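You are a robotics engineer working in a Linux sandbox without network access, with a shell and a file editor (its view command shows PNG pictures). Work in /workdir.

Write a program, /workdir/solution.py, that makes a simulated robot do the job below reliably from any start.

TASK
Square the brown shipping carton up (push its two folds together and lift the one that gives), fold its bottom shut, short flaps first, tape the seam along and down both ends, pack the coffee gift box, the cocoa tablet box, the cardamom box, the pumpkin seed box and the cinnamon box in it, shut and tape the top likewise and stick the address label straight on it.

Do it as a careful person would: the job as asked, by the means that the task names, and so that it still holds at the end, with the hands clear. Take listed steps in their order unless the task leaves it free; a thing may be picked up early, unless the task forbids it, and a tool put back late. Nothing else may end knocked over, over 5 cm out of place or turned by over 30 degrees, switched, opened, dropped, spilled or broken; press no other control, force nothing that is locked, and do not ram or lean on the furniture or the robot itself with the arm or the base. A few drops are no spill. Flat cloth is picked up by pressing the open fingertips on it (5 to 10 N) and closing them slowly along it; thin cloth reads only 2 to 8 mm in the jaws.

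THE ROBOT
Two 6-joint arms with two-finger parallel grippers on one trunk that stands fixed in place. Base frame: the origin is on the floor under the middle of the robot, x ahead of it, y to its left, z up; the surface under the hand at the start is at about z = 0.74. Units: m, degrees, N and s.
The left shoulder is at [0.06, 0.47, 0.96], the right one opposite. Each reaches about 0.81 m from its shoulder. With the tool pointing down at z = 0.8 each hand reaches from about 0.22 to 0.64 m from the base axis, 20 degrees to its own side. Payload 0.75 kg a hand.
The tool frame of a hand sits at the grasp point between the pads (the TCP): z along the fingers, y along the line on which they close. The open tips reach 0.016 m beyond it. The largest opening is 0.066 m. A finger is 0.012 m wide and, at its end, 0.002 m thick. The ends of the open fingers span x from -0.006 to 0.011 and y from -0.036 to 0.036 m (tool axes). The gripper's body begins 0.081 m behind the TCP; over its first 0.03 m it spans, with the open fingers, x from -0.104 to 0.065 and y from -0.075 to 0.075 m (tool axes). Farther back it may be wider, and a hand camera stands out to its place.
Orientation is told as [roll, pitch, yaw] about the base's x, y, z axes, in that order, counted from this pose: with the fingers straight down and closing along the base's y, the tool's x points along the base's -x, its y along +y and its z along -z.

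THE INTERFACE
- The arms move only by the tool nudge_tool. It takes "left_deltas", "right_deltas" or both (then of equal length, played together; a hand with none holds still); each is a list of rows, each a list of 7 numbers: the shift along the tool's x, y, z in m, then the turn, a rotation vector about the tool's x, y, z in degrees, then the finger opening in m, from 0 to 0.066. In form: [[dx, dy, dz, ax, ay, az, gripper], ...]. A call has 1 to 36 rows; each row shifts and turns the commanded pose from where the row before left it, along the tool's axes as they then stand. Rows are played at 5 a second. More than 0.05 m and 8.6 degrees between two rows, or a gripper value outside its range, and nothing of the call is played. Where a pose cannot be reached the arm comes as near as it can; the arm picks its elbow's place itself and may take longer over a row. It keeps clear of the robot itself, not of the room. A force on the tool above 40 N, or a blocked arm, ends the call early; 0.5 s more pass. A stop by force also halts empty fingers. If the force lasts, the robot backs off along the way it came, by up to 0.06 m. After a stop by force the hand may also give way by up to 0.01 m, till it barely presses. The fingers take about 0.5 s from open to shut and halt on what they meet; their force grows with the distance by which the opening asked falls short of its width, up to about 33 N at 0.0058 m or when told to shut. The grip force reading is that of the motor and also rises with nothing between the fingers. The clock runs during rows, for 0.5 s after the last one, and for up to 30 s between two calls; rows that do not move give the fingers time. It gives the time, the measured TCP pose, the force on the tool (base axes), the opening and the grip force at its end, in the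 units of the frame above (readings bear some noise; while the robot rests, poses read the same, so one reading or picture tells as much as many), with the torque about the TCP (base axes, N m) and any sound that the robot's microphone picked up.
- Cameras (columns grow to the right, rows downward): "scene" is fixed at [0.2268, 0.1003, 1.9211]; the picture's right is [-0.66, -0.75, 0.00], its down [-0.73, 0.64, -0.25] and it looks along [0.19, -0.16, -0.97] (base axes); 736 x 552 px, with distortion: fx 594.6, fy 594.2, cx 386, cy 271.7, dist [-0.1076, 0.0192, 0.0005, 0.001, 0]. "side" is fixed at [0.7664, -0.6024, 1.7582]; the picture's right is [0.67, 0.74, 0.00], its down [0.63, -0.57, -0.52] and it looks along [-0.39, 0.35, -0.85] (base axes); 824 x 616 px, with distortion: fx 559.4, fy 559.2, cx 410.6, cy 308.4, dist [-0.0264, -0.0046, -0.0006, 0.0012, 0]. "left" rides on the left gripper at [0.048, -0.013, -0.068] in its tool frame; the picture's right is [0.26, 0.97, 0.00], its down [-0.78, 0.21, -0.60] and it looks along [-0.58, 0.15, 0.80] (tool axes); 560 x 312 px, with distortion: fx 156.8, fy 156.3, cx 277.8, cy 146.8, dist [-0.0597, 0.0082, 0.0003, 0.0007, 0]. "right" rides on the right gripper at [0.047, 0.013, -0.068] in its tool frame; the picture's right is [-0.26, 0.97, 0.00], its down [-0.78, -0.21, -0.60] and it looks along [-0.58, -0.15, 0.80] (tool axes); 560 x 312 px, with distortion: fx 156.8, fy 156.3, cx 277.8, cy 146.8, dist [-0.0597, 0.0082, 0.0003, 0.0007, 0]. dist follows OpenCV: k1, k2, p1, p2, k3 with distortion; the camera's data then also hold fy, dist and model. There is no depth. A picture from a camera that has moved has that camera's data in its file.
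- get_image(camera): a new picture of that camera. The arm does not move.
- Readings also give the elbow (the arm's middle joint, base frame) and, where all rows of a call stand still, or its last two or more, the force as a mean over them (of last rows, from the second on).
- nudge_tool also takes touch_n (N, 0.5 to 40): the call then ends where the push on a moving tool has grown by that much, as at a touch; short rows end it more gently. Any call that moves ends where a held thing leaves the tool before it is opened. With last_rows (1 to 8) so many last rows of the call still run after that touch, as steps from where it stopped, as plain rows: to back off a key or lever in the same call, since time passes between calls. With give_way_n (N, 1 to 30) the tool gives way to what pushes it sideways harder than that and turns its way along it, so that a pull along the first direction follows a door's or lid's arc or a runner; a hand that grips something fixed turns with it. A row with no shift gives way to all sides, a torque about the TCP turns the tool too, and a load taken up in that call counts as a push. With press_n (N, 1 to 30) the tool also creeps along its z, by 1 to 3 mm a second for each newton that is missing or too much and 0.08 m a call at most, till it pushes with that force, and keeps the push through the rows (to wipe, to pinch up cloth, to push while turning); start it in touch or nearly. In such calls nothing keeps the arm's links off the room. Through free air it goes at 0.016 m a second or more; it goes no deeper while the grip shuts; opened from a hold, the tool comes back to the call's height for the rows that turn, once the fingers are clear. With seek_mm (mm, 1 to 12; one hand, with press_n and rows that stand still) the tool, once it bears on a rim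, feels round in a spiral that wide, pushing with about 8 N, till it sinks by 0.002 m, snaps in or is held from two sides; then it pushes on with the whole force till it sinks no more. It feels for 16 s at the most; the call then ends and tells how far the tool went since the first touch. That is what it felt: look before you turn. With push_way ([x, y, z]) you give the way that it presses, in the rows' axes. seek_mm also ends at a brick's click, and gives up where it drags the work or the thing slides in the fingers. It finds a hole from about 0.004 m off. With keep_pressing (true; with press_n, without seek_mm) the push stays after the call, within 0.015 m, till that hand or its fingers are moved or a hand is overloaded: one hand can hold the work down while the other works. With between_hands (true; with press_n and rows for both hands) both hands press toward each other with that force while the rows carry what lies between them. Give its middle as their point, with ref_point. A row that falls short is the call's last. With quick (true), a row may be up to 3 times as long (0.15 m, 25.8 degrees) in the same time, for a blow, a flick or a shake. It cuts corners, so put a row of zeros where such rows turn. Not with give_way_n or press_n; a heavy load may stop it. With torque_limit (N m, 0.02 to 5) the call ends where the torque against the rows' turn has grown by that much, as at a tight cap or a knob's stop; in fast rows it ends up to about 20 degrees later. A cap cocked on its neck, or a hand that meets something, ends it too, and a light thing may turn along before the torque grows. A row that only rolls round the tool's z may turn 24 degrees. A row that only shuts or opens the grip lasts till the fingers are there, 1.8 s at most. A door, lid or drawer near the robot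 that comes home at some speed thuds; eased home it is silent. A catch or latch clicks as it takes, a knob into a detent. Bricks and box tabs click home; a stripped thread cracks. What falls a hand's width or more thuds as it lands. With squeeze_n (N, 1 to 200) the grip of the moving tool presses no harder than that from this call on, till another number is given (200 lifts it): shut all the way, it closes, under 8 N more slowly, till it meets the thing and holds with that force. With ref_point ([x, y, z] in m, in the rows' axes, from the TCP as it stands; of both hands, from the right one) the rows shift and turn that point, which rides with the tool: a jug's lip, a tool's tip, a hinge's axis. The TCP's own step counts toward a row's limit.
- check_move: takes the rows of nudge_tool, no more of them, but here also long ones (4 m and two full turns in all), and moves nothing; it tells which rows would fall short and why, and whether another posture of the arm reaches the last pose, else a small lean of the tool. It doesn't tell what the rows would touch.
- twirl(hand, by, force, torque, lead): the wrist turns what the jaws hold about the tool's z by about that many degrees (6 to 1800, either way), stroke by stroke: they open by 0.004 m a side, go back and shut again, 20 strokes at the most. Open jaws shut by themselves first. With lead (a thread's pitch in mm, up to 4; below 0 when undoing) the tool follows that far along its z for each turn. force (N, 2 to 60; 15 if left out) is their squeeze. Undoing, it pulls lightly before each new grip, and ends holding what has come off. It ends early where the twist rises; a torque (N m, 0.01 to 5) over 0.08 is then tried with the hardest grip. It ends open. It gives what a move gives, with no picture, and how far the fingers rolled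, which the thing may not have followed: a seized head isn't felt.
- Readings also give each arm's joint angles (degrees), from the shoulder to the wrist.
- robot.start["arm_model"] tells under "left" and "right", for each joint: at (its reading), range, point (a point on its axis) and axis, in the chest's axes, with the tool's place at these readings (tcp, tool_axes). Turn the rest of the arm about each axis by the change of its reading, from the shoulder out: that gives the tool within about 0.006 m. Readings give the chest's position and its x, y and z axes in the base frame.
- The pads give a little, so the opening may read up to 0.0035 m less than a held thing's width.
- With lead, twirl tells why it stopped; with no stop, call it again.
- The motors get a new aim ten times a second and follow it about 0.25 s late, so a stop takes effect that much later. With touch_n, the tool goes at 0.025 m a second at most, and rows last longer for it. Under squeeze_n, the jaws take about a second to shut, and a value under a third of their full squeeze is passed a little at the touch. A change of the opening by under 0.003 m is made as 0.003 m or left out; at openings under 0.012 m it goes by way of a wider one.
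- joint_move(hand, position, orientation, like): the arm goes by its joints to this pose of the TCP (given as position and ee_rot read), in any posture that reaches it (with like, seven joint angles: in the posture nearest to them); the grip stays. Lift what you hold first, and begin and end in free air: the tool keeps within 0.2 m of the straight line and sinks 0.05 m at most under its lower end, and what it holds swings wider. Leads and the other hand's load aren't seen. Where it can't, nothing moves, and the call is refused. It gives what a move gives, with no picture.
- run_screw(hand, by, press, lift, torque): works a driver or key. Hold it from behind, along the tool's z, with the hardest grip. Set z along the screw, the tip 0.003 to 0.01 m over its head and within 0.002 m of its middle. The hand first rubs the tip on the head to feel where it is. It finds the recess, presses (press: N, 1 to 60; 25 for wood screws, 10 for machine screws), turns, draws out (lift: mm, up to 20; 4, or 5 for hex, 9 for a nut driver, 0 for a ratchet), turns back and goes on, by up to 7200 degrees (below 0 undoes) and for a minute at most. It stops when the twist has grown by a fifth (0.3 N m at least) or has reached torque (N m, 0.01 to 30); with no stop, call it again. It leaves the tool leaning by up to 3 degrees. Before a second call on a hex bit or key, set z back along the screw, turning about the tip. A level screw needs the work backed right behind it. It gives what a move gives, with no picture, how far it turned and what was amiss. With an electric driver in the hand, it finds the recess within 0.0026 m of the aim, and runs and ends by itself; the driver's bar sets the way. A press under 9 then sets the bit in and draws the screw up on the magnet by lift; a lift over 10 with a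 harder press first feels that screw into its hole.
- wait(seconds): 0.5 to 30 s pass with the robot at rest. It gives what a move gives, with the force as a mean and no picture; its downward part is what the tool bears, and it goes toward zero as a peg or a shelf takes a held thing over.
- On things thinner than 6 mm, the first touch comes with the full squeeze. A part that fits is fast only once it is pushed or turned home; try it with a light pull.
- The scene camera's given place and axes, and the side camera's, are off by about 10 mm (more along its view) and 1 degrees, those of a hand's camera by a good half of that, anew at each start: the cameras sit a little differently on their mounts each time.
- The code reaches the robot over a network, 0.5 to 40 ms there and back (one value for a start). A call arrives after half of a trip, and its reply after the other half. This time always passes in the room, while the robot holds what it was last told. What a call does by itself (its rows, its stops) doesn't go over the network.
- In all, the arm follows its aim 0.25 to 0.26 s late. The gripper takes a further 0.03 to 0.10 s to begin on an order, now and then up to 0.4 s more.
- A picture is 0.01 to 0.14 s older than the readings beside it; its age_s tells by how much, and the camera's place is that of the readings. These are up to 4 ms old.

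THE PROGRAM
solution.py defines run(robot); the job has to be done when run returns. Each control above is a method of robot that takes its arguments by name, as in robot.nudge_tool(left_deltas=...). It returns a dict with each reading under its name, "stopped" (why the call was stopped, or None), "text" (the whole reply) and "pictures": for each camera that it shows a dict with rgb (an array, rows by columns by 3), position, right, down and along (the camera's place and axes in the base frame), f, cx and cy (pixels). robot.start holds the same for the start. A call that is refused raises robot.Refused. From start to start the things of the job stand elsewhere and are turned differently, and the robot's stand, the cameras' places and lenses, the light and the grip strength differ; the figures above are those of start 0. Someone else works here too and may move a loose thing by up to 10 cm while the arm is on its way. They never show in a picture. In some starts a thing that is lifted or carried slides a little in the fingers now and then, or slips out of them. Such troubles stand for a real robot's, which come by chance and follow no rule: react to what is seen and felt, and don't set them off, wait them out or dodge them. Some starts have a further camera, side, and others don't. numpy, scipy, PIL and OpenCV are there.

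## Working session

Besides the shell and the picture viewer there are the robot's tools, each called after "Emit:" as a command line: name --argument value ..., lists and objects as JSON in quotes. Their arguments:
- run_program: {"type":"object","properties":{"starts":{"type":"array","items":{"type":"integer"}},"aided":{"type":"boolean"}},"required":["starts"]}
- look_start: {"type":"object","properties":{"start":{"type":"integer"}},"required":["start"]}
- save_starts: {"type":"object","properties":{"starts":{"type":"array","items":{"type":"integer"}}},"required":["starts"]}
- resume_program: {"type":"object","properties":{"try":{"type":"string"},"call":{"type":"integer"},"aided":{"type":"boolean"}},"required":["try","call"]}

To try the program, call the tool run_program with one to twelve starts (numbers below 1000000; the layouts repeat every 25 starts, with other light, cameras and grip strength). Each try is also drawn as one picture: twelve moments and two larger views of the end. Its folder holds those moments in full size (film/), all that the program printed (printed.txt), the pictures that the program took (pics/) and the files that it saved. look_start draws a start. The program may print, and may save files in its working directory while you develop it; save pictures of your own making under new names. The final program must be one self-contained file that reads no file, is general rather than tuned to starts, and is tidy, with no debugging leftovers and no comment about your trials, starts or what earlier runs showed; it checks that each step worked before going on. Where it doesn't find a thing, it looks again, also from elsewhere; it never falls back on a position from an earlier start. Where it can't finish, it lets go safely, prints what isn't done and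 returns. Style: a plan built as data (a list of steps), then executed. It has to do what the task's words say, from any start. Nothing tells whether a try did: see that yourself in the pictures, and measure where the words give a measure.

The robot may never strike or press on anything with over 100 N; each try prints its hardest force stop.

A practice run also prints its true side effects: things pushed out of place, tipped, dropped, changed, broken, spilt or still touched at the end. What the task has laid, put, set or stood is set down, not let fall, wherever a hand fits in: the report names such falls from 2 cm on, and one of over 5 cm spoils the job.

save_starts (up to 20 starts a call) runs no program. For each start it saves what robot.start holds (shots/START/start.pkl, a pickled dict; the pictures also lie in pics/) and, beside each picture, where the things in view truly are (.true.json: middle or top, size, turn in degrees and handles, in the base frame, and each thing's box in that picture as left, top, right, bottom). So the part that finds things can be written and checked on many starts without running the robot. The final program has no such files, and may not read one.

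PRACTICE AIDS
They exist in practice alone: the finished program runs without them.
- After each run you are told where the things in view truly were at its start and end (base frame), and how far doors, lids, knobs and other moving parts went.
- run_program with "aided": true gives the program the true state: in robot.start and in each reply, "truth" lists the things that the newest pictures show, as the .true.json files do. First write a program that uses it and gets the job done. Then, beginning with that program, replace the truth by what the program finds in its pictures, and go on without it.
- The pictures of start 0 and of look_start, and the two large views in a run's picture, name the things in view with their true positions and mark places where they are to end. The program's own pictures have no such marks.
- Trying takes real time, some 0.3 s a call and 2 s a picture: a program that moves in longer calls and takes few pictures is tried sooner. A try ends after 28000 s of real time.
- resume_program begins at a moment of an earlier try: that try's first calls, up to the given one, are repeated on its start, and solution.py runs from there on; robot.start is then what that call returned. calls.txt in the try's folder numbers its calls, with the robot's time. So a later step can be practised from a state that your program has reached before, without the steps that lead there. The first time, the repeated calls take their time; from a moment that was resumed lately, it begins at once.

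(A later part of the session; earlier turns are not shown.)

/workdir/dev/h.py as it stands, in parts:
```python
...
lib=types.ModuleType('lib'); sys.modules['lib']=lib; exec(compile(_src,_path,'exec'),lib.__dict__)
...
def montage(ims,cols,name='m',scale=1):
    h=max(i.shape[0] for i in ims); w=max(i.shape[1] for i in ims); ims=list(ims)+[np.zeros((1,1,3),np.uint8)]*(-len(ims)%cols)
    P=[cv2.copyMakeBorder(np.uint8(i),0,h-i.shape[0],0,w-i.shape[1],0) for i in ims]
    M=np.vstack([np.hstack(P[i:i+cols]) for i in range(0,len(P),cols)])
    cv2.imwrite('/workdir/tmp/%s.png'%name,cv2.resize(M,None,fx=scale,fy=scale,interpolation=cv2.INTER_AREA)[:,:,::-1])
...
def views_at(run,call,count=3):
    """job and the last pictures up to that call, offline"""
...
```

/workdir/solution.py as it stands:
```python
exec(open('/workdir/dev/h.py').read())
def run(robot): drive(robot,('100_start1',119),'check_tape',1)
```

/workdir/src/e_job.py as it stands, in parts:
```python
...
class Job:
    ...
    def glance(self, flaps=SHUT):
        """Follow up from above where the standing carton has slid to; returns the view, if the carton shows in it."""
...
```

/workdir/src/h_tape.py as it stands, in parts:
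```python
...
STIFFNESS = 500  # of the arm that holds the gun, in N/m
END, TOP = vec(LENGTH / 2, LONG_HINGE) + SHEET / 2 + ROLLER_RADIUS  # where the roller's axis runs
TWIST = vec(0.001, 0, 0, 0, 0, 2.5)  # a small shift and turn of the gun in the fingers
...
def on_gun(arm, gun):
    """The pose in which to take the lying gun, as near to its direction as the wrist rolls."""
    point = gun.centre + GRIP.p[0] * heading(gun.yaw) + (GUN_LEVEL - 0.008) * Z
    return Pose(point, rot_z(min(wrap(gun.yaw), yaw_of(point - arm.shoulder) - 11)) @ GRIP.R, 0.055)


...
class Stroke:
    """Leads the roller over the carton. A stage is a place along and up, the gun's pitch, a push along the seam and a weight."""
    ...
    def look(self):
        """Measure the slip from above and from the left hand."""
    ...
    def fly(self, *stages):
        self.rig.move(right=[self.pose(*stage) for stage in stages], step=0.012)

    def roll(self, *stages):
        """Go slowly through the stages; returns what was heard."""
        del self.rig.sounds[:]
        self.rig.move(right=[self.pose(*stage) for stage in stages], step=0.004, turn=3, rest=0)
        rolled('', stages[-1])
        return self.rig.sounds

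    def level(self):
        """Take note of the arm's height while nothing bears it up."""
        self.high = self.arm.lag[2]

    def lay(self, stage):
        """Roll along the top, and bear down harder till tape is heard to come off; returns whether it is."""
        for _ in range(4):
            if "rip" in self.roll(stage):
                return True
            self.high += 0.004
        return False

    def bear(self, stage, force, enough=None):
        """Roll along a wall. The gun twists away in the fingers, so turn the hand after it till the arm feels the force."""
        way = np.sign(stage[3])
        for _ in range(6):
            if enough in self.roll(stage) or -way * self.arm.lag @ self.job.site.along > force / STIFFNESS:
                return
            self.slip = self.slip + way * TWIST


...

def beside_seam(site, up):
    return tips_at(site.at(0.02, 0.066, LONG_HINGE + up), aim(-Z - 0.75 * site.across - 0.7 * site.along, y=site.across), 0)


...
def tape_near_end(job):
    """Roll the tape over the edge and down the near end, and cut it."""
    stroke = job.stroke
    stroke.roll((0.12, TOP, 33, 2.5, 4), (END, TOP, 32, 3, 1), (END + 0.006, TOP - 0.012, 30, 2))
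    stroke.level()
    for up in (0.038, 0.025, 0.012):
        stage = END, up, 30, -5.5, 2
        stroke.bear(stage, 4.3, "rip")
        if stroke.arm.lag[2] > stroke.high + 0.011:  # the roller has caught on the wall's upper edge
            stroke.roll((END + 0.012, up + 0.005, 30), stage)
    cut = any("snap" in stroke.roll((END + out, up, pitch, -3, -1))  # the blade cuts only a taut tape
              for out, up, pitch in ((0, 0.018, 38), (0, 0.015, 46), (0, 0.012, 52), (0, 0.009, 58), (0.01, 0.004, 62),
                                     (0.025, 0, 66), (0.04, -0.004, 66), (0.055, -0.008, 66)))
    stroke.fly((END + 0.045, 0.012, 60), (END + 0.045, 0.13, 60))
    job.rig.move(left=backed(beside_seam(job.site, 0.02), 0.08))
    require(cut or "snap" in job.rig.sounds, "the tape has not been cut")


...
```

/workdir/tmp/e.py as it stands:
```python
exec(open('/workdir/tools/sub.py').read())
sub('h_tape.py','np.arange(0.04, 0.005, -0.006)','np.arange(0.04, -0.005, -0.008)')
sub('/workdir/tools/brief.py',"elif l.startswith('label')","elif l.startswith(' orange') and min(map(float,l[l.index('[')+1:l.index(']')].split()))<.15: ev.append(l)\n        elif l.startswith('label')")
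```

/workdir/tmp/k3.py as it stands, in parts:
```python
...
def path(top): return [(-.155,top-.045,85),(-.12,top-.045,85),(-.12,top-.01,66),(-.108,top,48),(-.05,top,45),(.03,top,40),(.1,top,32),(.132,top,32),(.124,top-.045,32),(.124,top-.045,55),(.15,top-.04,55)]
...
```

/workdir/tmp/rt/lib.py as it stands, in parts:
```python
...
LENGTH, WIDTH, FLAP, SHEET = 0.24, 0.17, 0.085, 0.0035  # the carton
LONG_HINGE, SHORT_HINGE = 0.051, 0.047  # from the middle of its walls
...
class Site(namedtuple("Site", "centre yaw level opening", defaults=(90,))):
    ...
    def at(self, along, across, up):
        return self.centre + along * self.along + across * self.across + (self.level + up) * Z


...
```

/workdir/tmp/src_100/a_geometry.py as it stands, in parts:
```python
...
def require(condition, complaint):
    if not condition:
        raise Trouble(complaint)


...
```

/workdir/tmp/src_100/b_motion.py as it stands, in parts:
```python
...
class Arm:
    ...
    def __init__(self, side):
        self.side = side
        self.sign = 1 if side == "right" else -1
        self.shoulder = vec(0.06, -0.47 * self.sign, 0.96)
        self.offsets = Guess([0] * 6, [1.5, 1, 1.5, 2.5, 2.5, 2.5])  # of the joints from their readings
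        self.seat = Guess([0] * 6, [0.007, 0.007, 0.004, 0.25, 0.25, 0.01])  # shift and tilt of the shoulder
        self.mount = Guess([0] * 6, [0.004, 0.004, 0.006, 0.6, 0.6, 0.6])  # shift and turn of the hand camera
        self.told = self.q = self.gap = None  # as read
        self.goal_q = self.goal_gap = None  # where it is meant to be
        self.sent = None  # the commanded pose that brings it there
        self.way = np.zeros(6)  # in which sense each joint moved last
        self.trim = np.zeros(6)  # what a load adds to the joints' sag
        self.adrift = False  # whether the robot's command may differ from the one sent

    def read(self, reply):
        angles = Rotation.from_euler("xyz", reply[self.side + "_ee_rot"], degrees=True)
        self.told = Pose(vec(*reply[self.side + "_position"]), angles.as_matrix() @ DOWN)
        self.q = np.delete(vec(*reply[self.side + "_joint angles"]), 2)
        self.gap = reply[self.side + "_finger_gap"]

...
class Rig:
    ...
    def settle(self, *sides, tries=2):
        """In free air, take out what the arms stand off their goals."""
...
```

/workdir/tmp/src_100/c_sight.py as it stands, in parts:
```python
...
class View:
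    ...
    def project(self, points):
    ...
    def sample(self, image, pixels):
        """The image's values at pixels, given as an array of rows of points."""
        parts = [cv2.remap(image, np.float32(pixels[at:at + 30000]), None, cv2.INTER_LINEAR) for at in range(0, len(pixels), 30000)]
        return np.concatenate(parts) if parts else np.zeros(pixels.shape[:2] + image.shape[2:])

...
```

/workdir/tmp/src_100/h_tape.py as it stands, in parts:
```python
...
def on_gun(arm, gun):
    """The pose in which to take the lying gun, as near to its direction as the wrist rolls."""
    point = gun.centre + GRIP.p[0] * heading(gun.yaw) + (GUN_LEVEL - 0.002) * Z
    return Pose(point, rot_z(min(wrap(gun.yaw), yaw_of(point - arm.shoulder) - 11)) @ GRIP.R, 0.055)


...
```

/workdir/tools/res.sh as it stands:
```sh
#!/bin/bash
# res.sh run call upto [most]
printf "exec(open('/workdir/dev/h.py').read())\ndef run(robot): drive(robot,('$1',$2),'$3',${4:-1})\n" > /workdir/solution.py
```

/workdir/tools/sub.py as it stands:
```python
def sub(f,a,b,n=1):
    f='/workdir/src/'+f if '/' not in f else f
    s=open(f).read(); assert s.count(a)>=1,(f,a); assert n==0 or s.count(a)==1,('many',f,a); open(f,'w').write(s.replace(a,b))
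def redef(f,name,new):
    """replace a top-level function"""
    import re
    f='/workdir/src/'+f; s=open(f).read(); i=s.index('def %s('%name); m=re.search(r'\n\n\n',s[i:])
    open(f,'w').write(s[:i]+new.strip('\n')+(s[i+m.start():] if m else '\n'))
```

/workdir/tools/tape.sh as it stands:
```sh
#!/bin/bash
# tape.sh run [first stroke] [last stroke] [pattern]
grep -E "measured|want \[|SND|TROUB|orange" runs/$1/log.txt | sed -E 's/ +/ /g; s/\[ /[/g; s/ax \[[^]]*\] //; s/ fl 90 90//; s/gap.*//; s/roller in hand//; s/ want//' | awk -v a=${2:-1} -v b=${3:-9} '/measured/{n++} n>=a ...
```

```bash
cd /workdir; cat > tmp/edit.py <<'E'
exec(open('/workdir/tools/sub.py').read())
sub('h_tape.py','(GUN_LEVEL - 0.008) * Z','(GUN_LEVEL - 0.002) * Z')
sub('b_motion.py','self.told = self.q = self.gap = None  # as read','self.told = self.q = self.gap = self.squeeze = None  # as read')
sub('b_motion.py','''        self.gap = reply[self.side + "_finger_gap"]''','''        self.gap, self.squeeze = reply[self.side + "_finger_gap"], reply[self.side + "_grip_force"]''')
s=open('/workdir/src/h_tape.py').read()
a=s.index('    def bear('); b=s.index('def beside_seam')
s=s[:a]+'''    def bear(self, stage, force):
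        """Roll along a wall; returns whether tape is heard to come off.

        The gun twists away in the fingers, so the hand turns after it till then, or till the arm feels the force."""
        way = np.sign(stage[3])
        for _ in range(6):
            if "rip" in self.roll(stage) or -way * self.arm.lag @ self.job.site.along > force / STIFFNESS:
                break
            self.slip = self.slip + way * TWIST
        return "rip" in self.rig.sounds


def tape_far_end(job):
    """Roll the tape up the far end and over the edge."""
    stroke = job.stroke = Stroke(job)
    stroke.fly((-0.18, 0.1, 85))
    job.rig.settle("right")
    stroke.look()
    stroke.fly((-END - 0.035, 0.015, 85), (-END - 0.008, 0.02, 85))
    hanging, caught = stroke.slip, []
    stroke.slip = hanging + TWIST * np.interp(stroke.arm.squeeze, (18, 33), (3.5, 0))
    for up, pitch in ((0.02, 84), (0.038, 83), (0.056, 82)):
        stroke.level()
        caught.append(stroke.bear((-END, up, pitch, 10), 5.5))
    require(any(caught), "the tape has not caught on the carton")
    stroke.slip = hanging
    stroke.roll((-END, 0.058, 82, 1), (-END + 0.003, TOP + 0.015, 83), (-0.115, TOP + 0.02, 83))
    stroke.look()
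    stroke.roll((-0.115, TOP + 0.008, 82))
    stroke.level()
    stroke.roll((-0.114, TOP, 80, 0, 6))
    require(stroke.lay((-0.086, TOP, 76, 2, 6)), "the tape has not caught on the flaps")


'''+s[b:]
s=s.replace('stroke.bear(stage, 4.3, "rip")','stroke.bear(stage, 4.3)')
open('/workdir/src/h_tape.py','w').write(s)
E
python tmp/edit.py; python tools/dry2.py tape_far_end,tape_seam,tape_near_end 1 5 2>&1 | tail -8; tools/res.sh 100_start1 119 check_tape
```

```text
tape_seam l speed    -15 start  1 1521 | rig.move(left=[on_seam(site, 0.04, 0.03, 0.066, 0, 32, 20), beside_sea
```

Emit:
resume_program --try "100_start1" --call 119 --aided true

```text
start 1: the program ran to its end; ended at 444 s after 75 calls; force stops 0; side effects: none; picture: runs/102_start1/film.png
truly, at the start (base frame, m): brown shipping carton middle [0.441, 0.017, 0.742], turned -90.0 degrees; coffee gift box middle [0.525, 0.216, 0.76], turned -79.0 degrees; brown shipping carton inside top [0.396, 0.017, 0.828], turned -90.0 degrees; cocoa tablet box middle [0.59, 0.426, 0.758], turned 82.0 degrees; cardamom box middle [0.403, 0.319, 0.755], turned 40.0 degrees; pumpkin seed box middle [0.46, -0.545, 0.756], turned 85.0 degrees; cinnamon box middle [0.633, -0.53, 0.754], turned -90.0 degrees; address label middle [0.705, 0.259, 0.815], turned -93.0 degrees; brown shipping carton back bottom flap middle [0.346, -0.153, 0.752], turned to 0.0 degrees (shut 90.0, open 0.0); brown shipping carton left wall middle [0.441, 0.052, 0.749], turned to 2.0 degrees (shut 90.0, open 0.0); brown shipping carton right bottom flap middle [0.35, -0.188, 0.745], turned to -0.0 degrees (shut 90.0, open 0.0); brown shipping carton left bottom flap middle [0.351, 0.052, 0.749], turned to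 0.0 degrees (shut 90.0, open 0.0); brown shipping carton back wall middle [0.44, -0.153, 0.752], turned to 178.0 degrees (shut 90.0, open 0.0); brown shipping carton left top flap middle [0.531, 0.051, 0.749], turned to 0.0 degrees (shut 90.0, open 0.0); brown shipping carton right wall middle [0.44, -0.189, 0.745], turned to 2.0 degrees (shut 90.0, open 0.0); brown shipping carton front bottom flap middle [0.347, 0.017, 0.742], turned to 0.0 degrees (shut 90.0, open 0.0)
truly, at the end (base frame, m): brown shipping carton middle [0.403, -0.116, 0.876], turned -23.0 degrees; coffee gift box middle [0.525, 0.216, 0.76], turned -79.0 degrees; brown shipping carton inside top [0.437, -0.037, 0.921], turned -23.0 degrees; cocoa tablet box middle [0.59, 0.426, 0.758], turned 82.0 degrees; cardamom box middle [0.403, 0.319, 0.755], turned 40.0 degrees; pumpkin seed box middle [0.46, -0.545, 0.756], turned 85.0 degrees; cinnamon box middle [0.633, -0.53, 0.754], turned -90.0 degrees; address label middle [0.705, 0.259, 0.815], turned -93.0 degrees
truly, parts that move: brown shipping carton back bottom flap turns from 90 (shut) to 0 (open) degrees: 0 at the start, 0 to 90.4 on the way, 90.3 at the end; brown shipping carton left wall turns from 90 (shut) to 0 (open) degrees: 2 at the start, 2 to 92.1 on the way, 92 at the end; brown shipping carton right bottom flap turns from 90 (shut) to 0 (open) degrees: -0 at the start, -0 to 92 on the way, 91.9 at the end; brown shipping carton left bottom flap turns from 90 (shut) to 0 (open) degrees: 0 at the start, 0 to 92.5 on the way, 92.3 at the end; brown shipping carton back wall turns from 90 (shut) to 0 (open) degrees: 178 at the start, 87.9 to 178 on the way, 88 at the end; brown shipping carton left top flap turns from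 90 (shut) to 0 (open) degrees: 0 at the start, -1.2 to 0 on the way, -1.1 at the end; brown shipping carton right wall turns from 90 (shut) to 0 (open) degrees: 2 at the start, 2 to 92.1 on the way, 92 at the end; brown shipping carton front bottom flap turns from 90 (shut) to 0 (open) degrees: 0 at the start, 0 to 90.3 on the way, 90.3 at the end
```

```bash
cd /workdir; grep -E "^(over|laid) " runs/102_start1/log.txt | sed -E 's/ +/ /g' | cut -c1-100; tools/tape.sh 102_start1
```

```text
over 184 roller in hand [191 29 19] turn [-0.9 -5.4 1.6] gap 0.0218 lag [ 0 0 -3] [ -31 27 106 73 10
laid 186 roller in hand [198 29 -5] turn [0. 0.1 0.1] gap 0.0218 lag [-3 2 -4] [ 6 36 95 1 50 -170]
measured [176 30 14] ['0.70', '0.62'] 140  [177 31 12] turn [-0.3 -1.9 0.6] 
 142 [-139 20] 84 true [-138 0 16] al 81 lag [-14 -4 -10] slid [-1 0] -0.0 rips 1
 143 [-139 38] 83 true [-138 -2 30] al 80 lag [-13 -4 -12] slid [-1 0] -0.0 rips 1
 144 [-139 56] 82 true [-138 2 49] al 79 lag [-13 -3 -13] slid [-1 0] -0.0 rips 1
 145 [-115 90] 83 true [-117 7 83] al 83 lag [-4 3 -11] slid [-1 0] -0.0 rips 0
measured [184 26 24] ['0.78', '0.59'] 147  [185 30 23] turn [-1.1 -5.9 0. ] 
 148 [-115 78] 82 true [-111 -4 78] al 82 lag [-3 1 -11] slid [-1 0] -0.1 rips 0
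 149 [-114 70] 80 true [-109 -6 71] al 80 lag [-2 0 2] slid [-1 0] -0.1 rips 0
 150 [-86 70] 76 true [-69 -5 70] al 78 lag [-3 0 3] slid [-1 0] -0.1 rips 2
 154 [-56 70] 69 true [-38 -6 71] al 72 lag [-3 -1 6] slid [-1 0] -0.1 rips 2
 155 [-26 70] 62 true [-7 -5 71] al 65 lag [-3 -1 8] slid [-1 0] -0.1 rips 1
 156 [4 70] 55 true [22 -5 71] al 58 lag [-3 0 10] slid [-1 0] -0.1 rips 2
 157 [36 70] 48 true [55 -7 71] al 52 lag [-2 -2 12] slid [-1 0] -0.1 rips 1
 158 [68 70] 41 true [79 -6 72] al 43 lag [-4 1 10] slid [-1 0] -0.1 rips 2
 159 [100 70] 34 true [107 -8 69] al 35 lag [-3 0 7] slid [-1 0] -0.1 rips 1
 161 [145 58] 30 true [157 -5 56] al 33 lag [-2 1 1] slid [-2 1] -0.1 rips 0
 162 [139 38] 30 true [139 -4 21] al 33 lag [3 1 2] slid [-2 1] -0.2 rips 0
 163 [139 38] 30 true [139 -4 21] al 32 lag [4 1 2] slid [-2 1] -0.2 rips 0
 164 [139 38] 30 true [140 -4 18] al 34 lag [4 1 2] slid [-2 1] -0.2 rips 1
 165 [139 25] 30 true [138 -2 7] al 33 lag [4 1 3] slid [-2 1] -0.2 rips 0
 166 [139 25] 30 true [139 -2 4] al 34 lag [4 1 2] slid [-2 1] -0.2 rips 0
 167 [139 25] 30 true [139 -3 2] al 34 lag [5 0 2] slid [-2 1] -0.2 rips 0
 168 [139 25] 30 true [141 -2 2] al 34 lag [6 0 2] slid [-2 1] -0.2 rips 0
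 169 [139 25] 30 true [139 -2 2] al 34 lag [7 0 3] slid [-2 1] -0.2 rips 0
 170 [139 25] 30 true [140 -5 2] al 34 lag [9 0 2] slid [-2 1] -0.2 rips 0
 171 [139 12] 30 true [140 -4 -6] al 33 lag [11 0 5] slid [-2 2] -0.0 rips 0
 172 [139 18] 38 true [139 -8 -5] al 40 lag [5 0 -8] slid [-3 1] -0.0 rips 0
 173 [139 15] 46 true [138 -6 -4] al 47 lag [4 1 -5] slid [-3 1] -0.0 rips 0
SND 174 snap
 174 [139 12] 52 true [140 -7 -5] al 53 lag [5 1 -3] slid [-3 1] -0.0 rips 0
 orange [0.88 0.88 0.86 0.85 0.85 0.8 0.78 0.75] 1.0
 orange [1.11 1.09 1.08 1.11 0.31 0.01] 0.83
 orange [0.38 0.33 0.34 0.38 0.36 0.33] 1.0
```

```bash
cd /workdir; cat > tmp/edit.py <<'E'
exec(open('/workdir/tools/sub.py').read())
sub('h_tape.py','''    for up in (0.038, 0.025, 0.012):
        stage = END, up, 30, -5.5, 2
        stroke.bear(stage, 4.3)
        if stroke.arm.lag[2] > stroke.high + 0.011:  # the roller has caught on the wall's upper edge
            stroke.roll((END + 0.012, up + 0.005, 30), stage)
''','''    stroke.roll((END, 0.038, 30, -5.5, 1))
    stroke.twist(-6, -2.5)
    for up in (0.038, 0.022, 0.006):
        stroke.bear((END, up, 30, -5.5, 1), 4.3)
''')
sub('h_tape.py','''    stroke.slip = hanging + TWIST * np.interp(stroke.arm.squeeze, (18, 33), (3.5, 0))
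''','''    stroke.twist(3.5, 0)
''')
sub('h_tape.py','''    def bear(self''','''    def twist(self, weak, firm):
        """Allow for so many twists of the gun in a weak grip and in a firm one."""
        self.slip = self.slip + TWIST * np.interp(self.arm.squeeze, (18, 33), (weak, firm))

    def bear(self''')
sub('h_tape.py','            self.slip = self.slip + way * TWIST\n','            self.twist(way, way)\n')
E
python tmp/edit.py; tools/res.sh 100_start2 140 check_tape
```

```text
(no output)
```

Emit:
resume_program --try "100_start2" --call 140 --aided true

```text
start 2: the program ran to its end; ended at 474 s after 70 calls; force stops 2, the hardest at 46 N; side effects: none; picture: runs/103_start2/film.png
truly, at the start (base frame, m): brown shipping carton middle [0.366, 0.089, 0.742], turned -73.0 degrees; coffee gift box middle [0.315, 0.504, 0.76], turned -21.0 degrees; brown shipping carton inside top [0.324, 0.075, 0.828], turned -73.0 degrees; cocoa tablet box middle [0.334, 0.319, 0.758], turned 65.0 degrees; cardamom box middle [0.447, 0.506, 0.755], turned 154.0 degrees; pumpkin seed box middle [0.375, -0.475, 0.756], turned 9.0 degrees; cinnamon box middle [0.662, -0.408, 0.754], turned -152.0 degrees; address label middle [0.55, 0.378, 0.815], turned -71.0 degrees; brown shipping carton left wall middle [0.356, 0.122, 0.749], turned to 2.0 degrees (shut 90.0, open 0.0); brown shipping carton left top flap middle [0.442, 0.149, 0.749], turned to 0.0 degrees (shut 90.0, open 0.0); brown shipping carton left bottom flap middle [0.27, 0.095, 0.749], turned to 0.0 degrees (shut 90.0, open 0.0); brown shipping carton front top flap middle [0.456, 0.117, 0.742], turned to 0.0 degrees (shut 90.0, open 0.0); brown shipping carton front bottom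 flap middle [0.277, 0.06, 0.742], turned to 0.0 degrees (shut 90.0, open 0.0); label feeder middle [0.575, 0.387, 0.777], turned -71.0 degrees
truly, at the end (base frame, m): brown shipping carton middle [0.396, -0.109, 0.876], turned -21.0 degrees; coffee gift box middle [0.315, 0.504, 0.76], turned -21.0 degrees; brown shipping carton inside top [0.428, -0.028, 0.921], turned -21.0 degrees; cocoa tablet box middle [0.334, 0.319, 0.758], turned 65.0 degrees; cardamom box middle [0.447, 0.506, 0.755], turned 154.0 degrees; pumpkin seed box middle [0.375, -0.475, 0.756], turned 9.0 degrees; cinnamon box middle [0.662, -0.408, 0.754], turned -152.0 degrees; address label middle [0.55, 0.378, 0.815], turned -71.0 degrees
truly, parts that move: brown shipping carton left wall turns from 90 (shut) to 0 (open) degrees: 2 at the start, 2 to 135 on the way, 92 at the end; brown shipping carton left top flap turns from 90 (shut) to 0 (open) degrees: 0 at the start, -1.3 to 0 on the way, -1.2 at the end; brown shipping carton left bottom flap turns from 90 (shut) to 0 (open) degrees: 0 at the start, -0.5 to 172 on the way, 91.8 at the end; brown shipping carton front top flap turns from 90 (shut) to 0 (open) degrees: 0 at the start, -0.5 to 2.9 on the way, 0.3 at the end; brown shipping carton front bottom flap turns from 90 (shut) to 0 (open) degrees: 0 at the start, -0.5 to 90.3 on the way, 90.3 at the end; brown shipping carton back top flap turns from 90 (shut) to 0 (open) degrees: 0 at the start, 0 to 1.8 on the way, 1.1 at the end; brown shipping carton back wall turns from 90 (shut) to 0 (open) degrees: 178 at the start, 45 to 178 on the way, 88 at the end; brown shipping carton right wall turns from 90 (shut) to 0 (open) degrees: 2 at the start, 2 to 135 on the way, 92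 at the end
```

```bash
cd /workdir; grep -E "^(over|laid) " runs/103_start2/log.txt | sed -E 's/ +/ /g' | cut -c1-100; tools/tape.sh 103_start2; tools/res.sh 100_start5 116 check_tape
```

```text
over 200 roller in hand [184 31 9] turn [-0.5 -2.7 1.2] gap 0.0218 lag [ 0 -1 -1] [ -14 21 114 81 99
laid 202 roller in hand [188 30 -4] turn [ 0.1 0.7 -0.1] gap 0.0218 lag [-1 -1 -2] [ 28 28 112 -2 42
measured [177 29 2] ['0.45', '0.68'] 161  [177 31 1] turn [0.1 0.7 0.3] 
 163 [-139 20] 84 true [-138 -1 17] al 80 lag [-14 -3 -13] slid [-1 -2] 0.2 rips 1
 164 [-139 38] 83 true [-140 1 29] al 78 lag [-12 -3 -17] slid [-1 -2] 0.2 rips 1
 165 [-139 56] 82 true [-138 1 51] al 78 lag [-12 -3 -16] slid [-1 -2] 0.2 rips 1
 166 [-115 90] 83 true [-116 6 89] al 82 lag [-3 4 -12] slid [-1 -2] 0.2 rips 0
measured [185 25 9] ['0.57', '0.54'] 168  [184 30 9] turn [-0.4 -2. -0.4] 
 169 [-115 78] 82 true [-105 0 84] al 83 lag [-3 4 -13] slid [-2 -1] -0.0 rips 0
 170 [-114 70] 80 true [-107 -5 71] al 80 lag [-1 3 -2] slid [-2 -1] -0.0 rips 0
 171 [-86 70] 76 true [-67 -3 70] al 79 lag [-2 1 -1] slid [-2 -1] -0.0 rips 0
SND 172 snap rip
 172 [-86 70] 76 true [-66 -4 70] al 79 lag [-1 1 3] slid [-2 -1] 0.0 rips 1
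 176 [-56 70] 69 true [-35 -3 70] al 72 lag [-2 0 5] slid [-2 -1] 0.0 rips 2
 177 [-26 70] 62 true [-3 -5 71] al 65 lag [-1 -1 7] slid [-2 -1] 0.0 rips 1
 178 [4 70] 55 true [25 -5 70] al 58 lag [-2 -2 9] slid [-2 -1] 0.1 rips 2
 179 [36 70] 48 true [57 -6 71] al 51 lag [-1 -2 11] slid [-2 -1] 0.1 rips 1
 180 [68 70] 41 true [85 -5 71] al 43 lag [-1 -2 10] slid [-2 -1] 0.0 rips 2
 181 [100 70] 34 true [112 -8 70] al 35 lag [-2 -3 7] slid [-2 -1] 0.0 rips 1
 183 [145 58] 30 true [159 -8 54] al 33 lag [-1 -2 -2] slid [-2 -1] -0.2 rips 0
 184 [139 38] 30 true [139 -6 37] al 29 lag [7 -2 2] slid [-1 -1] -0.2 rips 1
 185 [139 38] 30 true [139 -6 37] al 29 lag [10 -3 1] slid [-1 -1] -0.2 rips 0
 186 [139 22] 30 true [139 -6 25] al 28 lag [11 -2 3] slid [-2 -1] -0.0 rips 0
 187 [139 6] 30 true [139 -5 9] al 28 lag [11 -2 3] slid [-2 -1] -0.0 rips 1
 188 [139 18] 38 true [139 -8 5] al 37 lag [4 -1 -14] slid [-2 -1] -0.0 rips 0
 189 [139 15] 46 true [138 -6 7] al 45 lag [3 0 -9] slid [-2 -1] -0.0 rips 0
SND 190 snap
 190 [139 12] 52 true [137 -3 6] al 50 lag [4 0 -8] slid [-2 -1] -0.0 rips 0
 orange [0.02 0.73 0.86 0.84 0.83 0.82 0.8 0.75] 1.0
 orange [1.02 1.01 0.99 0.99 0.99 0.98] 1.0
 orange [0.17 0.18 0.19 0.2 0.23 0.22] 1.0
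```

Emit:
resume_program --try "100_start5" --call 116 --aided true

```text
start 5: the program ran to its end; ended at 437 s after 74 calls; force stops 0; side effects: none; picture: runs/104_start5/film.png
truly, at the start (base frame, m): brown shipping carton middle [0.498, 0.154, 0.742], turned -87.0 degrees; coffee gift box middle [0.571, 0.541, 0.76], turned -14.0 degrees; brown shipping carton inside top [0.454, 0.152, 0.828], turned -87.0 degrees; cocoa tablet box middle [0.489, 0.349, 0.758], turned 142.0 degrees; cardamom box middle [0.39, 0.556, 0.755], turned 162.0 degrees; pumpkin seed box middle [0.459, -0.443, 0.756], turned 77.0 degrees; cinnamon box middle [0.622, -0.407, 0.754], turned 111.0 degrees; address label middle [0.63, 0.41, 0.815], turned -90.0 degrees; brown shipping carton back bottom flap middle [0.412, -0.02, 0.752], turned to 0.0 degrees (shut 90.0, open 0.0); brown shipping carton back wall middle [0.506, -0.016, 0.752], turned to 178.0 degrees (shut 90.0, open 0.0); brown shipping carton front bottom flap middle [0.404, 0.15, 0.742], turned to 0.0 degrees (shut 90.0, open 0.0); brown shipping carton left bottom flap middle [0.407, 0.185, 0.749], turned to 0.0 degrees (shut 90.0, open 0.0); brown shipping carton back top flap middle [0.599, -0.012, 0.752], turned to 0.0 degrees (shut 90.0, open 0.0); red tape gun middle [0.529, -0.228, 0.769], turned 5.0 degrees; brown shipping carton left wall middle [0.497, 0.189, 0.749], turned to 2.0 degrees (shut 90.0, open 0.0); brown shipping carton left top flap middle [0.587, 0.193, 0.749], turned to 0.0 degrees (shut 90.0, open 0.0)
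truly, at the end (base frame, m): brown shipping carton middle [0.407, -0.12, 0.876], turned -20.0 degrees; coffee gift box middle [0.571, 0.541, 0.76], turned -14.0 degrees; brown shipping carton inside top [0.437, -0.039, 0.921], turned -20.0 degrees; cocoa tablet box middle [0.489, 0.349, 0.758], turned 142.0 degrees; cardamom box middle [0.39, 0.556, 0.755], turned 162.0 degrees; pumpkin seed box middle [0.459, -0.443, 0.756], turned 77.0 degrees; cinnamon box middle [0.622, -0.407, 0.754], turned 111.0 degrees; address label middle [0.63, 0.41, 0.815], turned -90.0 degrees
truly, parts that move: brown shipping carton back bottom flap turns from 90 (shut) to 0 (open) degrees: 0 at the start, -4.3 to 90.3 on the way, 90.3 at the end; brown shipping carton back wall turns from 90 (shut) to 0 (open) degrees: 178 at the start, 45 to 178 on the way, 88 at the end; brown shipping carton front bottom flap turns from 90 (shut) to 0 (open) degrees: 0 at the start, -1.3 to 90.3 on the way, 90.2 at the end; brown shipping carton left bottom flap turns from 90 (shut) to 0 (open) degrees: 0 at the start, -1.4 to 170.6 on the way, 90.5 at the end; brown shipping carton back top flap turns from 90 (shut) to 0 (open) degrees: 0 at the start, -2.7 to 3.5 on the way, 1.3 at the end; brown shipping carton left wall turns from 90 (shut) to 0 (open) degrees: 2 at the start, 2 to 135 on the way, 92 at the end; brown shipping carton left top flap turns from 90 (shut) to 0 (open) degrees: 0 at the start, -1.3 to 0 on the way, -1 at the end; brown shipping carton front top flap turns from 90 (shut) to 0 (open) degrees: 0 at the start, -0.4 to 4.6 on the way, 1.1 at the end
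```

```bash
cd /workdir; grep -E "^(over|laid) " runs/104_start5/log.txt | sed -E 's/ +/ /g' | cut -c1-100; tools/tape.sh 104_start5
```

```text
over 180 roller in hand [206 29 14] turn [-0.8 -4.2 -0. ] gap 0.0218 lag [-1 1 0] [ -7 25 110 83 97 
laid 182 roller in hand [207 32 -7] turn [0.2 1. 0.6] gap 0.0218 lag [-2 -2 -3] [ 27 41 86 1 53 -156
measured [180 28 -3] ['0.36', '0.56'] 140  [180 28 -2] turn [0.2 1.1 -0.5] 
 142 [-139 20] 84 true [-138 5 15] al 81 lag [-12 -3 -13] slid [-2 -1] -0.1 fl 90 89 rips 1
 143 [-139 38] 83 true [-136 8 31] al 81 lag [-11 -3 -14] slid [-1 -1] -0.1 fl 90 89 rips 1
 144 [-139 56] 82 true [-139 6 50] al 79 lag [-11 -3 -15] slid [-1 -1] -0.1 fl 90 89 rips 1
 145 [-115 90] 83 true [-117 8 84] al 84 lag [-3 3 -12] slid [-1 -1] -0.1 fl 90 89 rips 0
measured [194 24 3] ['0.45', '0.56'] 147  [189 27 4] turn [-0.2 -1.1 -0.8] 
 148 [-115 78] 82 true [-110 1 85] al 84 lag [-3 2 -13] slid [-2 -1] -0.2 fl 90 89 rips 0
 149 [-114 70] 80 true [-107 -5 72] al 82 lag [-1 1 -5] slid [-2 -1] -0.2 rips 0
 150 [-86 70] 76 true [-68 -2 72] al 81 lag [-2 1 -4] slid [-2 -1] -0.2 rips 0
SND 151 snap rip
 151 [-86 70] 76 true [-68 -4 71] al 80 lag [-1 1 -1] slid [-2 -1] -0.2 rips 1
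 155 [-56 70] 69 true [-33 -2 71] al 74 lag [-1 0 2] slid [-2 -1] -0.1 rips 1
 156 [-26 70] 62 true [-3 -3 71] al 68 lag [-1 0 4] slid [-2 -1] -0.1 rips 2
 157 [4 70] 55 true [26 -3 71] al 60 lag [-1 -2 7] slid [-2 -1] -0.1 rips 1
 158 [36 70] 48 true [57 -2 71] al 53 lag [-1 0 7] slid [-2 -1] -0.1 rips 1
 159 [68 70] 41 true [87 -2 70] al 46 lag [0 0 7] slid [-2 -1] -0.1 rips 2
 160 [100 70] 34 true [113 -2 71] al 37 lag [-1 0 5] slid [-2 -1] -0.1 rips 1
 162 [145 58] 30 true [162 2 51] al 36 lag [-2 0 -2] slid [-2 -1] -0.1 rips 0
 163 [139 38] 30 true [140 -2 28] al 34 lag [3 0 -1] slid [-2 -1] -0.1 rips 0
 164 [139 38] 30 true [138 -1 26] al 34 lag [7 0 -1] slid [-2 -1] -0.1 rips 1
 165 [139 22] 30 true [139 1 11] al 34 lag [8 0 0] slid [-2 0] -0.1 rips 1
 166 [139 6] 30 true [139 -1 -4] al 34 lag [8 1 1] slid [-2 0] -0.1 rips 0
 167 [139 6] 30 true [139 1 -4] al 34 lag [9 0 1] slid [-2 0] -0.1 rips 0
 168 [139 18] 38 true [139 -5 -2] al 42 lag [2 1 -13] slid [-2 0] -0.1 rips 0
 169 [139 15] 46 true [138 -3 1] al 49 lag [3 2 -9] slid [-2 0] -0.1 rips 0
SND 170 snap
 170 [139 12] 52 true [140 -2 1] al 54 lag [3 2 -8] slid [-3 0] -0.0 rips 0
 orange [0.01 0.61 0.81 0.8 0.77 0.72 0.67 0.6 ] 1.0
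 orange [1.03 1.02 1.02 1.01 1.02 0.99] 0.86
 orange [0.14 0.18 0.18 0.2 0.23 0.22] 1.0
```

```bash
cd /workdir; cat > tmp/tails.py <<'E'
exec(open('/workdir/dev/h.py').read())
ims=[]
for d in sorted(glob.glob('/workdir/runs/*')):
    run=os.path.basename(d)
    if int(run[:3])<96 or run[:3] in('097','098'): continue
    T=sorted(int(f[-7:-4]) for f in glob.glob(d+'/tape*.jpg'))
    for n in [t for t in T if t-1 in T]:
        job,V=views_at(run,n,3); job.eyes.look=lambda c='scene':V[0]; lib.report=lambda *a:None; job.glance(); site=job.site
        for v,way in ((V[2],-1),):
            mid=np.array([site.at(way*(LENGTH+SHEET)/2,0,up) for up in np.arange(0.04,-0.005,-0.008)])
            lanes=mid[:,None]+np.outer((-0.016,-0.005,0.005,0.016,-0.055,0.055),site.across)
            px=v.project(lanes.reshape(-1,3)).reshape(len(lanes),-1,2); c=v.sample(v.colours,px); rgb=v.sample(cv2.GaussianBlur(v.rgb,(0,0),1),px)
            f=lambda x:(x[:,:4].mean(1)-np.median(x[:,4:])).round(2)
            print(run,n,'r-b',f(c[...,0]-c[...,1]),'light',f(c[...,2]),rgb[1,:4].mean(0).round(),rgb[1,4:].mean(0).round())
            c0=px.reshape(-1,2).mean(0).astype(int); im=v.rgb[max(c0[1]-60,0):c0[1]+60,max(c0[0]-80,0):c0[0]+80]; ims.append(cv2.resize(im,None,fx=1.5,fy=1.5))
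montage(ims,6)
E
python tmp/tails.py 2>&1 | sed -E 's/ +/ /g'
```

```text
096_start13 188 r-b [0.45 0.34 0.36 0.36 0.39 0.36] light [-0.09 -0.08 -0.09 -0.1 -0.13 -0.11] [113. 67. 28.] [104. 74. 39.]
096_start13 523 r-b [0.51 0.44 0.41 0.42 0.43 0.53] light [-0.15 -0.13 -0.11 -0.13 -0.14 -0.2 ] [92. 52. 20.] [84. 60. 31.]
096_start5 189 r-b [0.22 0.18 0.2 0.21 0.23 0.24] light [-0.03 -0.03 -0.04 -0.05 -0.06 -0.06] [121. 70. 31.] [110. 75. 36.]
096_start7 188 r-b [0.54 0.37 0.4 0.39 0.42 0.38] light [-0.14 -0.14 -0.15 -0.15 -0.16 -0.13] [95. 51. 18.] [87. 56. 27.]
096_start7 426 r-b [0.66 0.58 0.57 0.55 0.55 0.6 ] light [-0.2 -0.2 -0.19 -0.18 -0.19 -0.21] [102. 52. 15.] [92. 61. 30.]
099_start13 426 r-b [0.52 0.45 0.44 0.43 0.44 0.55] light [-0.16 -0.16 -0.16 -0.15 -0.16 -0.23] [94. 53. 19.] [85. 61. 31.]
100_start0 220 r-b [0.34 0.26 0.28 0.3 0.31 0.32] light [-0.04 -0.07 -0.08 -0.08 -0.08 -0.09] [146. 90. 46.] [134. 97. 57.]
100_start0 450 r-b [0.47 0.4 0.37 0.38 0.35 0.43] light [-0.13 -0.11 -0.11 -0.12 -0.11 -0.16] [141. 82. 37.] [129. 92. 54.]
100_start1 202 r-b [-0.04 0.01 0.34 0.39 0.41 0.37] light [-0.04 -0.01 -0.09 -0.11 -0.12 -0.11] [101. 63. 28.] [100. 65. 30.]
100_start1 445 r-b [ 0.01 -0.05 -0.02 0. 0.12 0.62] light [-0.03 0.05 0.04 0.02 -0.03 -0.24] [99. 65. 31.] [97. 64. 30.]
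100_start1 537 r-b [0.62 0.52 0.1 0.01 0.09 0.5 ] light [-0.2 -0.17 0. 0.03 0.01 -0.16] [108. 56. 17.] [103. 68. 32.]
100_start1 632 r-b [0.5 0.48 0.45 0.44 0.47 0.59] light [-0.14 -0.15 -0.13 -0.12 -0.14 -0.21] [96. 49. 15.] [90. 58. 27.]
102_start1 193 r-b [0.38 0.33 0.34 0.38 0.36 0.33] light [-0.07 -0.05 -0.05 -0.07 -0.06 -0.05] [128. 69. 26.] [115. 75. 35.]
103_start2 209 r-b [0.17 0.18 0.19 0.2 0.23 0.22] light [0.09 0.08 0.07 0.06 0.04 0.04] [134. 81. 41.] [116. 81. 42.]
104_start5 189 r-b [0.14 0.18 0.18 0.2 0.23 0.22] light [-0.02 -0.03 -0.03 -0.04 -0.06 -0.06] [106. 61. 27.] [97. 65. 30.]
```

View /workdir/tmp/m.png

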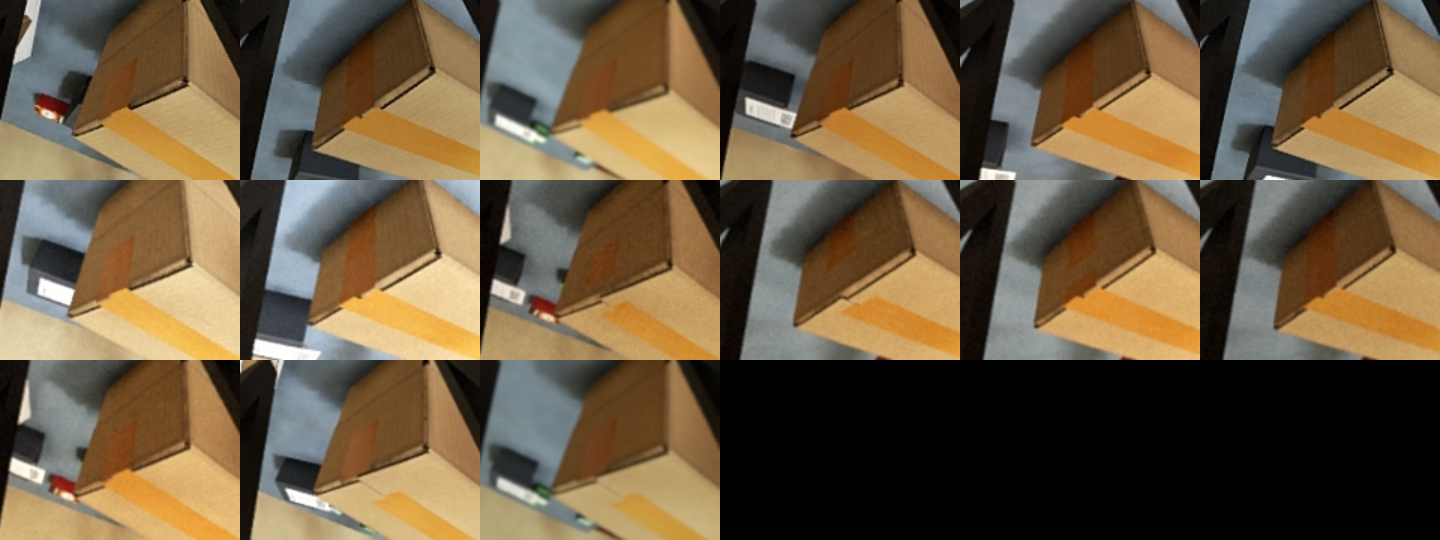

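```bash
cd /workdir; cat > tmp/tails.py <<'E'
exec(open('/workdir/dev/h.py').read())
for d in sorted(glob.glob('/workdir/runs/*')):
    run=os.path.basename(d)
    if int(run[:3])<96 or run[:3] in('097','098'): continue
    T=sorted(int(f[-7:-4]) for f in glob.glob(d+'/tape*.jpg'))
    for n in [t for t in T if t-1 in T]:
        job,V=views_at(run,n,3); job.eyes.look=lambda c='scene':V[0]; lib.report=lambda *a:None; job.glance(); site=job.site; o=[]
        for v,way in ((V[0],0),(V[1],1),(V[2],-1)):
            mid=np.array([site.at(way*(LENGTH+SHEET)/2,0,up) for up in np.arange(0.04,0.01,-0.008)] if way else [site.at(a,0,LONG_HINGE) for a in np.linspace(-.11,.11,12)])
            lanes=mid[:,None]+np.outer((-0.016,-0.005,0.005,0.016,-0.055,0.055),site.across)
            px=v.project(lanes.reshape(-1,3)).reshape(len(lanes),-1,2); c=v.sample(v.colours,px)
            f=lambda x:((x[:,:4].mean(1)-np.median(x[:,4:]))*100).round().astype(int)
            x=f(c[...,0]); o.append(x if way else np.r_[x[:2],x[2:].min(),x.max()])
        print(run,n,*o)
E
python tmp/tails.py 2>&1 | sed -E 's/ +/ /g'
```

```text
096_start13 188 [24 24 19 24] [28 28 28 28] [17 16 17 17]
096_start13 523 [22 22 18 23] [30 30 28 28] [21 20 20 20]
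096_start5 189 [23 22 15 23] [28 17 0 0] [14 15 15 16]
096_start7 188 [26 25 20 26] [29 29 29 29] [17 18 18 18]
096_start7 426 [24 24 19 24] [30 31 30 31] [22 22 23 22]
099_start13 426 [22 22 18 23] [29 29 28 28] [21 21 22 21]
100_start0 220 [20 20 15 20] [27 27 28 28] [13 15 15 16]
100_start0 450 [19 19 15 19] [29 29 28 28] [20 20 19 19]
100_start1 202 [ 4 25 19 25] [28 28 28 28] [-1 3 17 18]
100_start1 445 [ 1 23 18 23] [29 30 29 29] [ 1 -1 1 1]
100_start1 537 [23 23 18 23] [29 30 30 30] [24 21 5 1]
100_start1 632 [23 23 18 23] [29 29 29 30] [20 21 21 20]
102_start1 193 [24 24 18 24] [28 28 28 29] [17 17 17 18]
103_start2 209 [ 1 4 17 22] [28 28 28 28] [13 14 14 15]
104_start5 189 [ 1 2 15 22] [28 27 28 28] [13 15 15 15]
```

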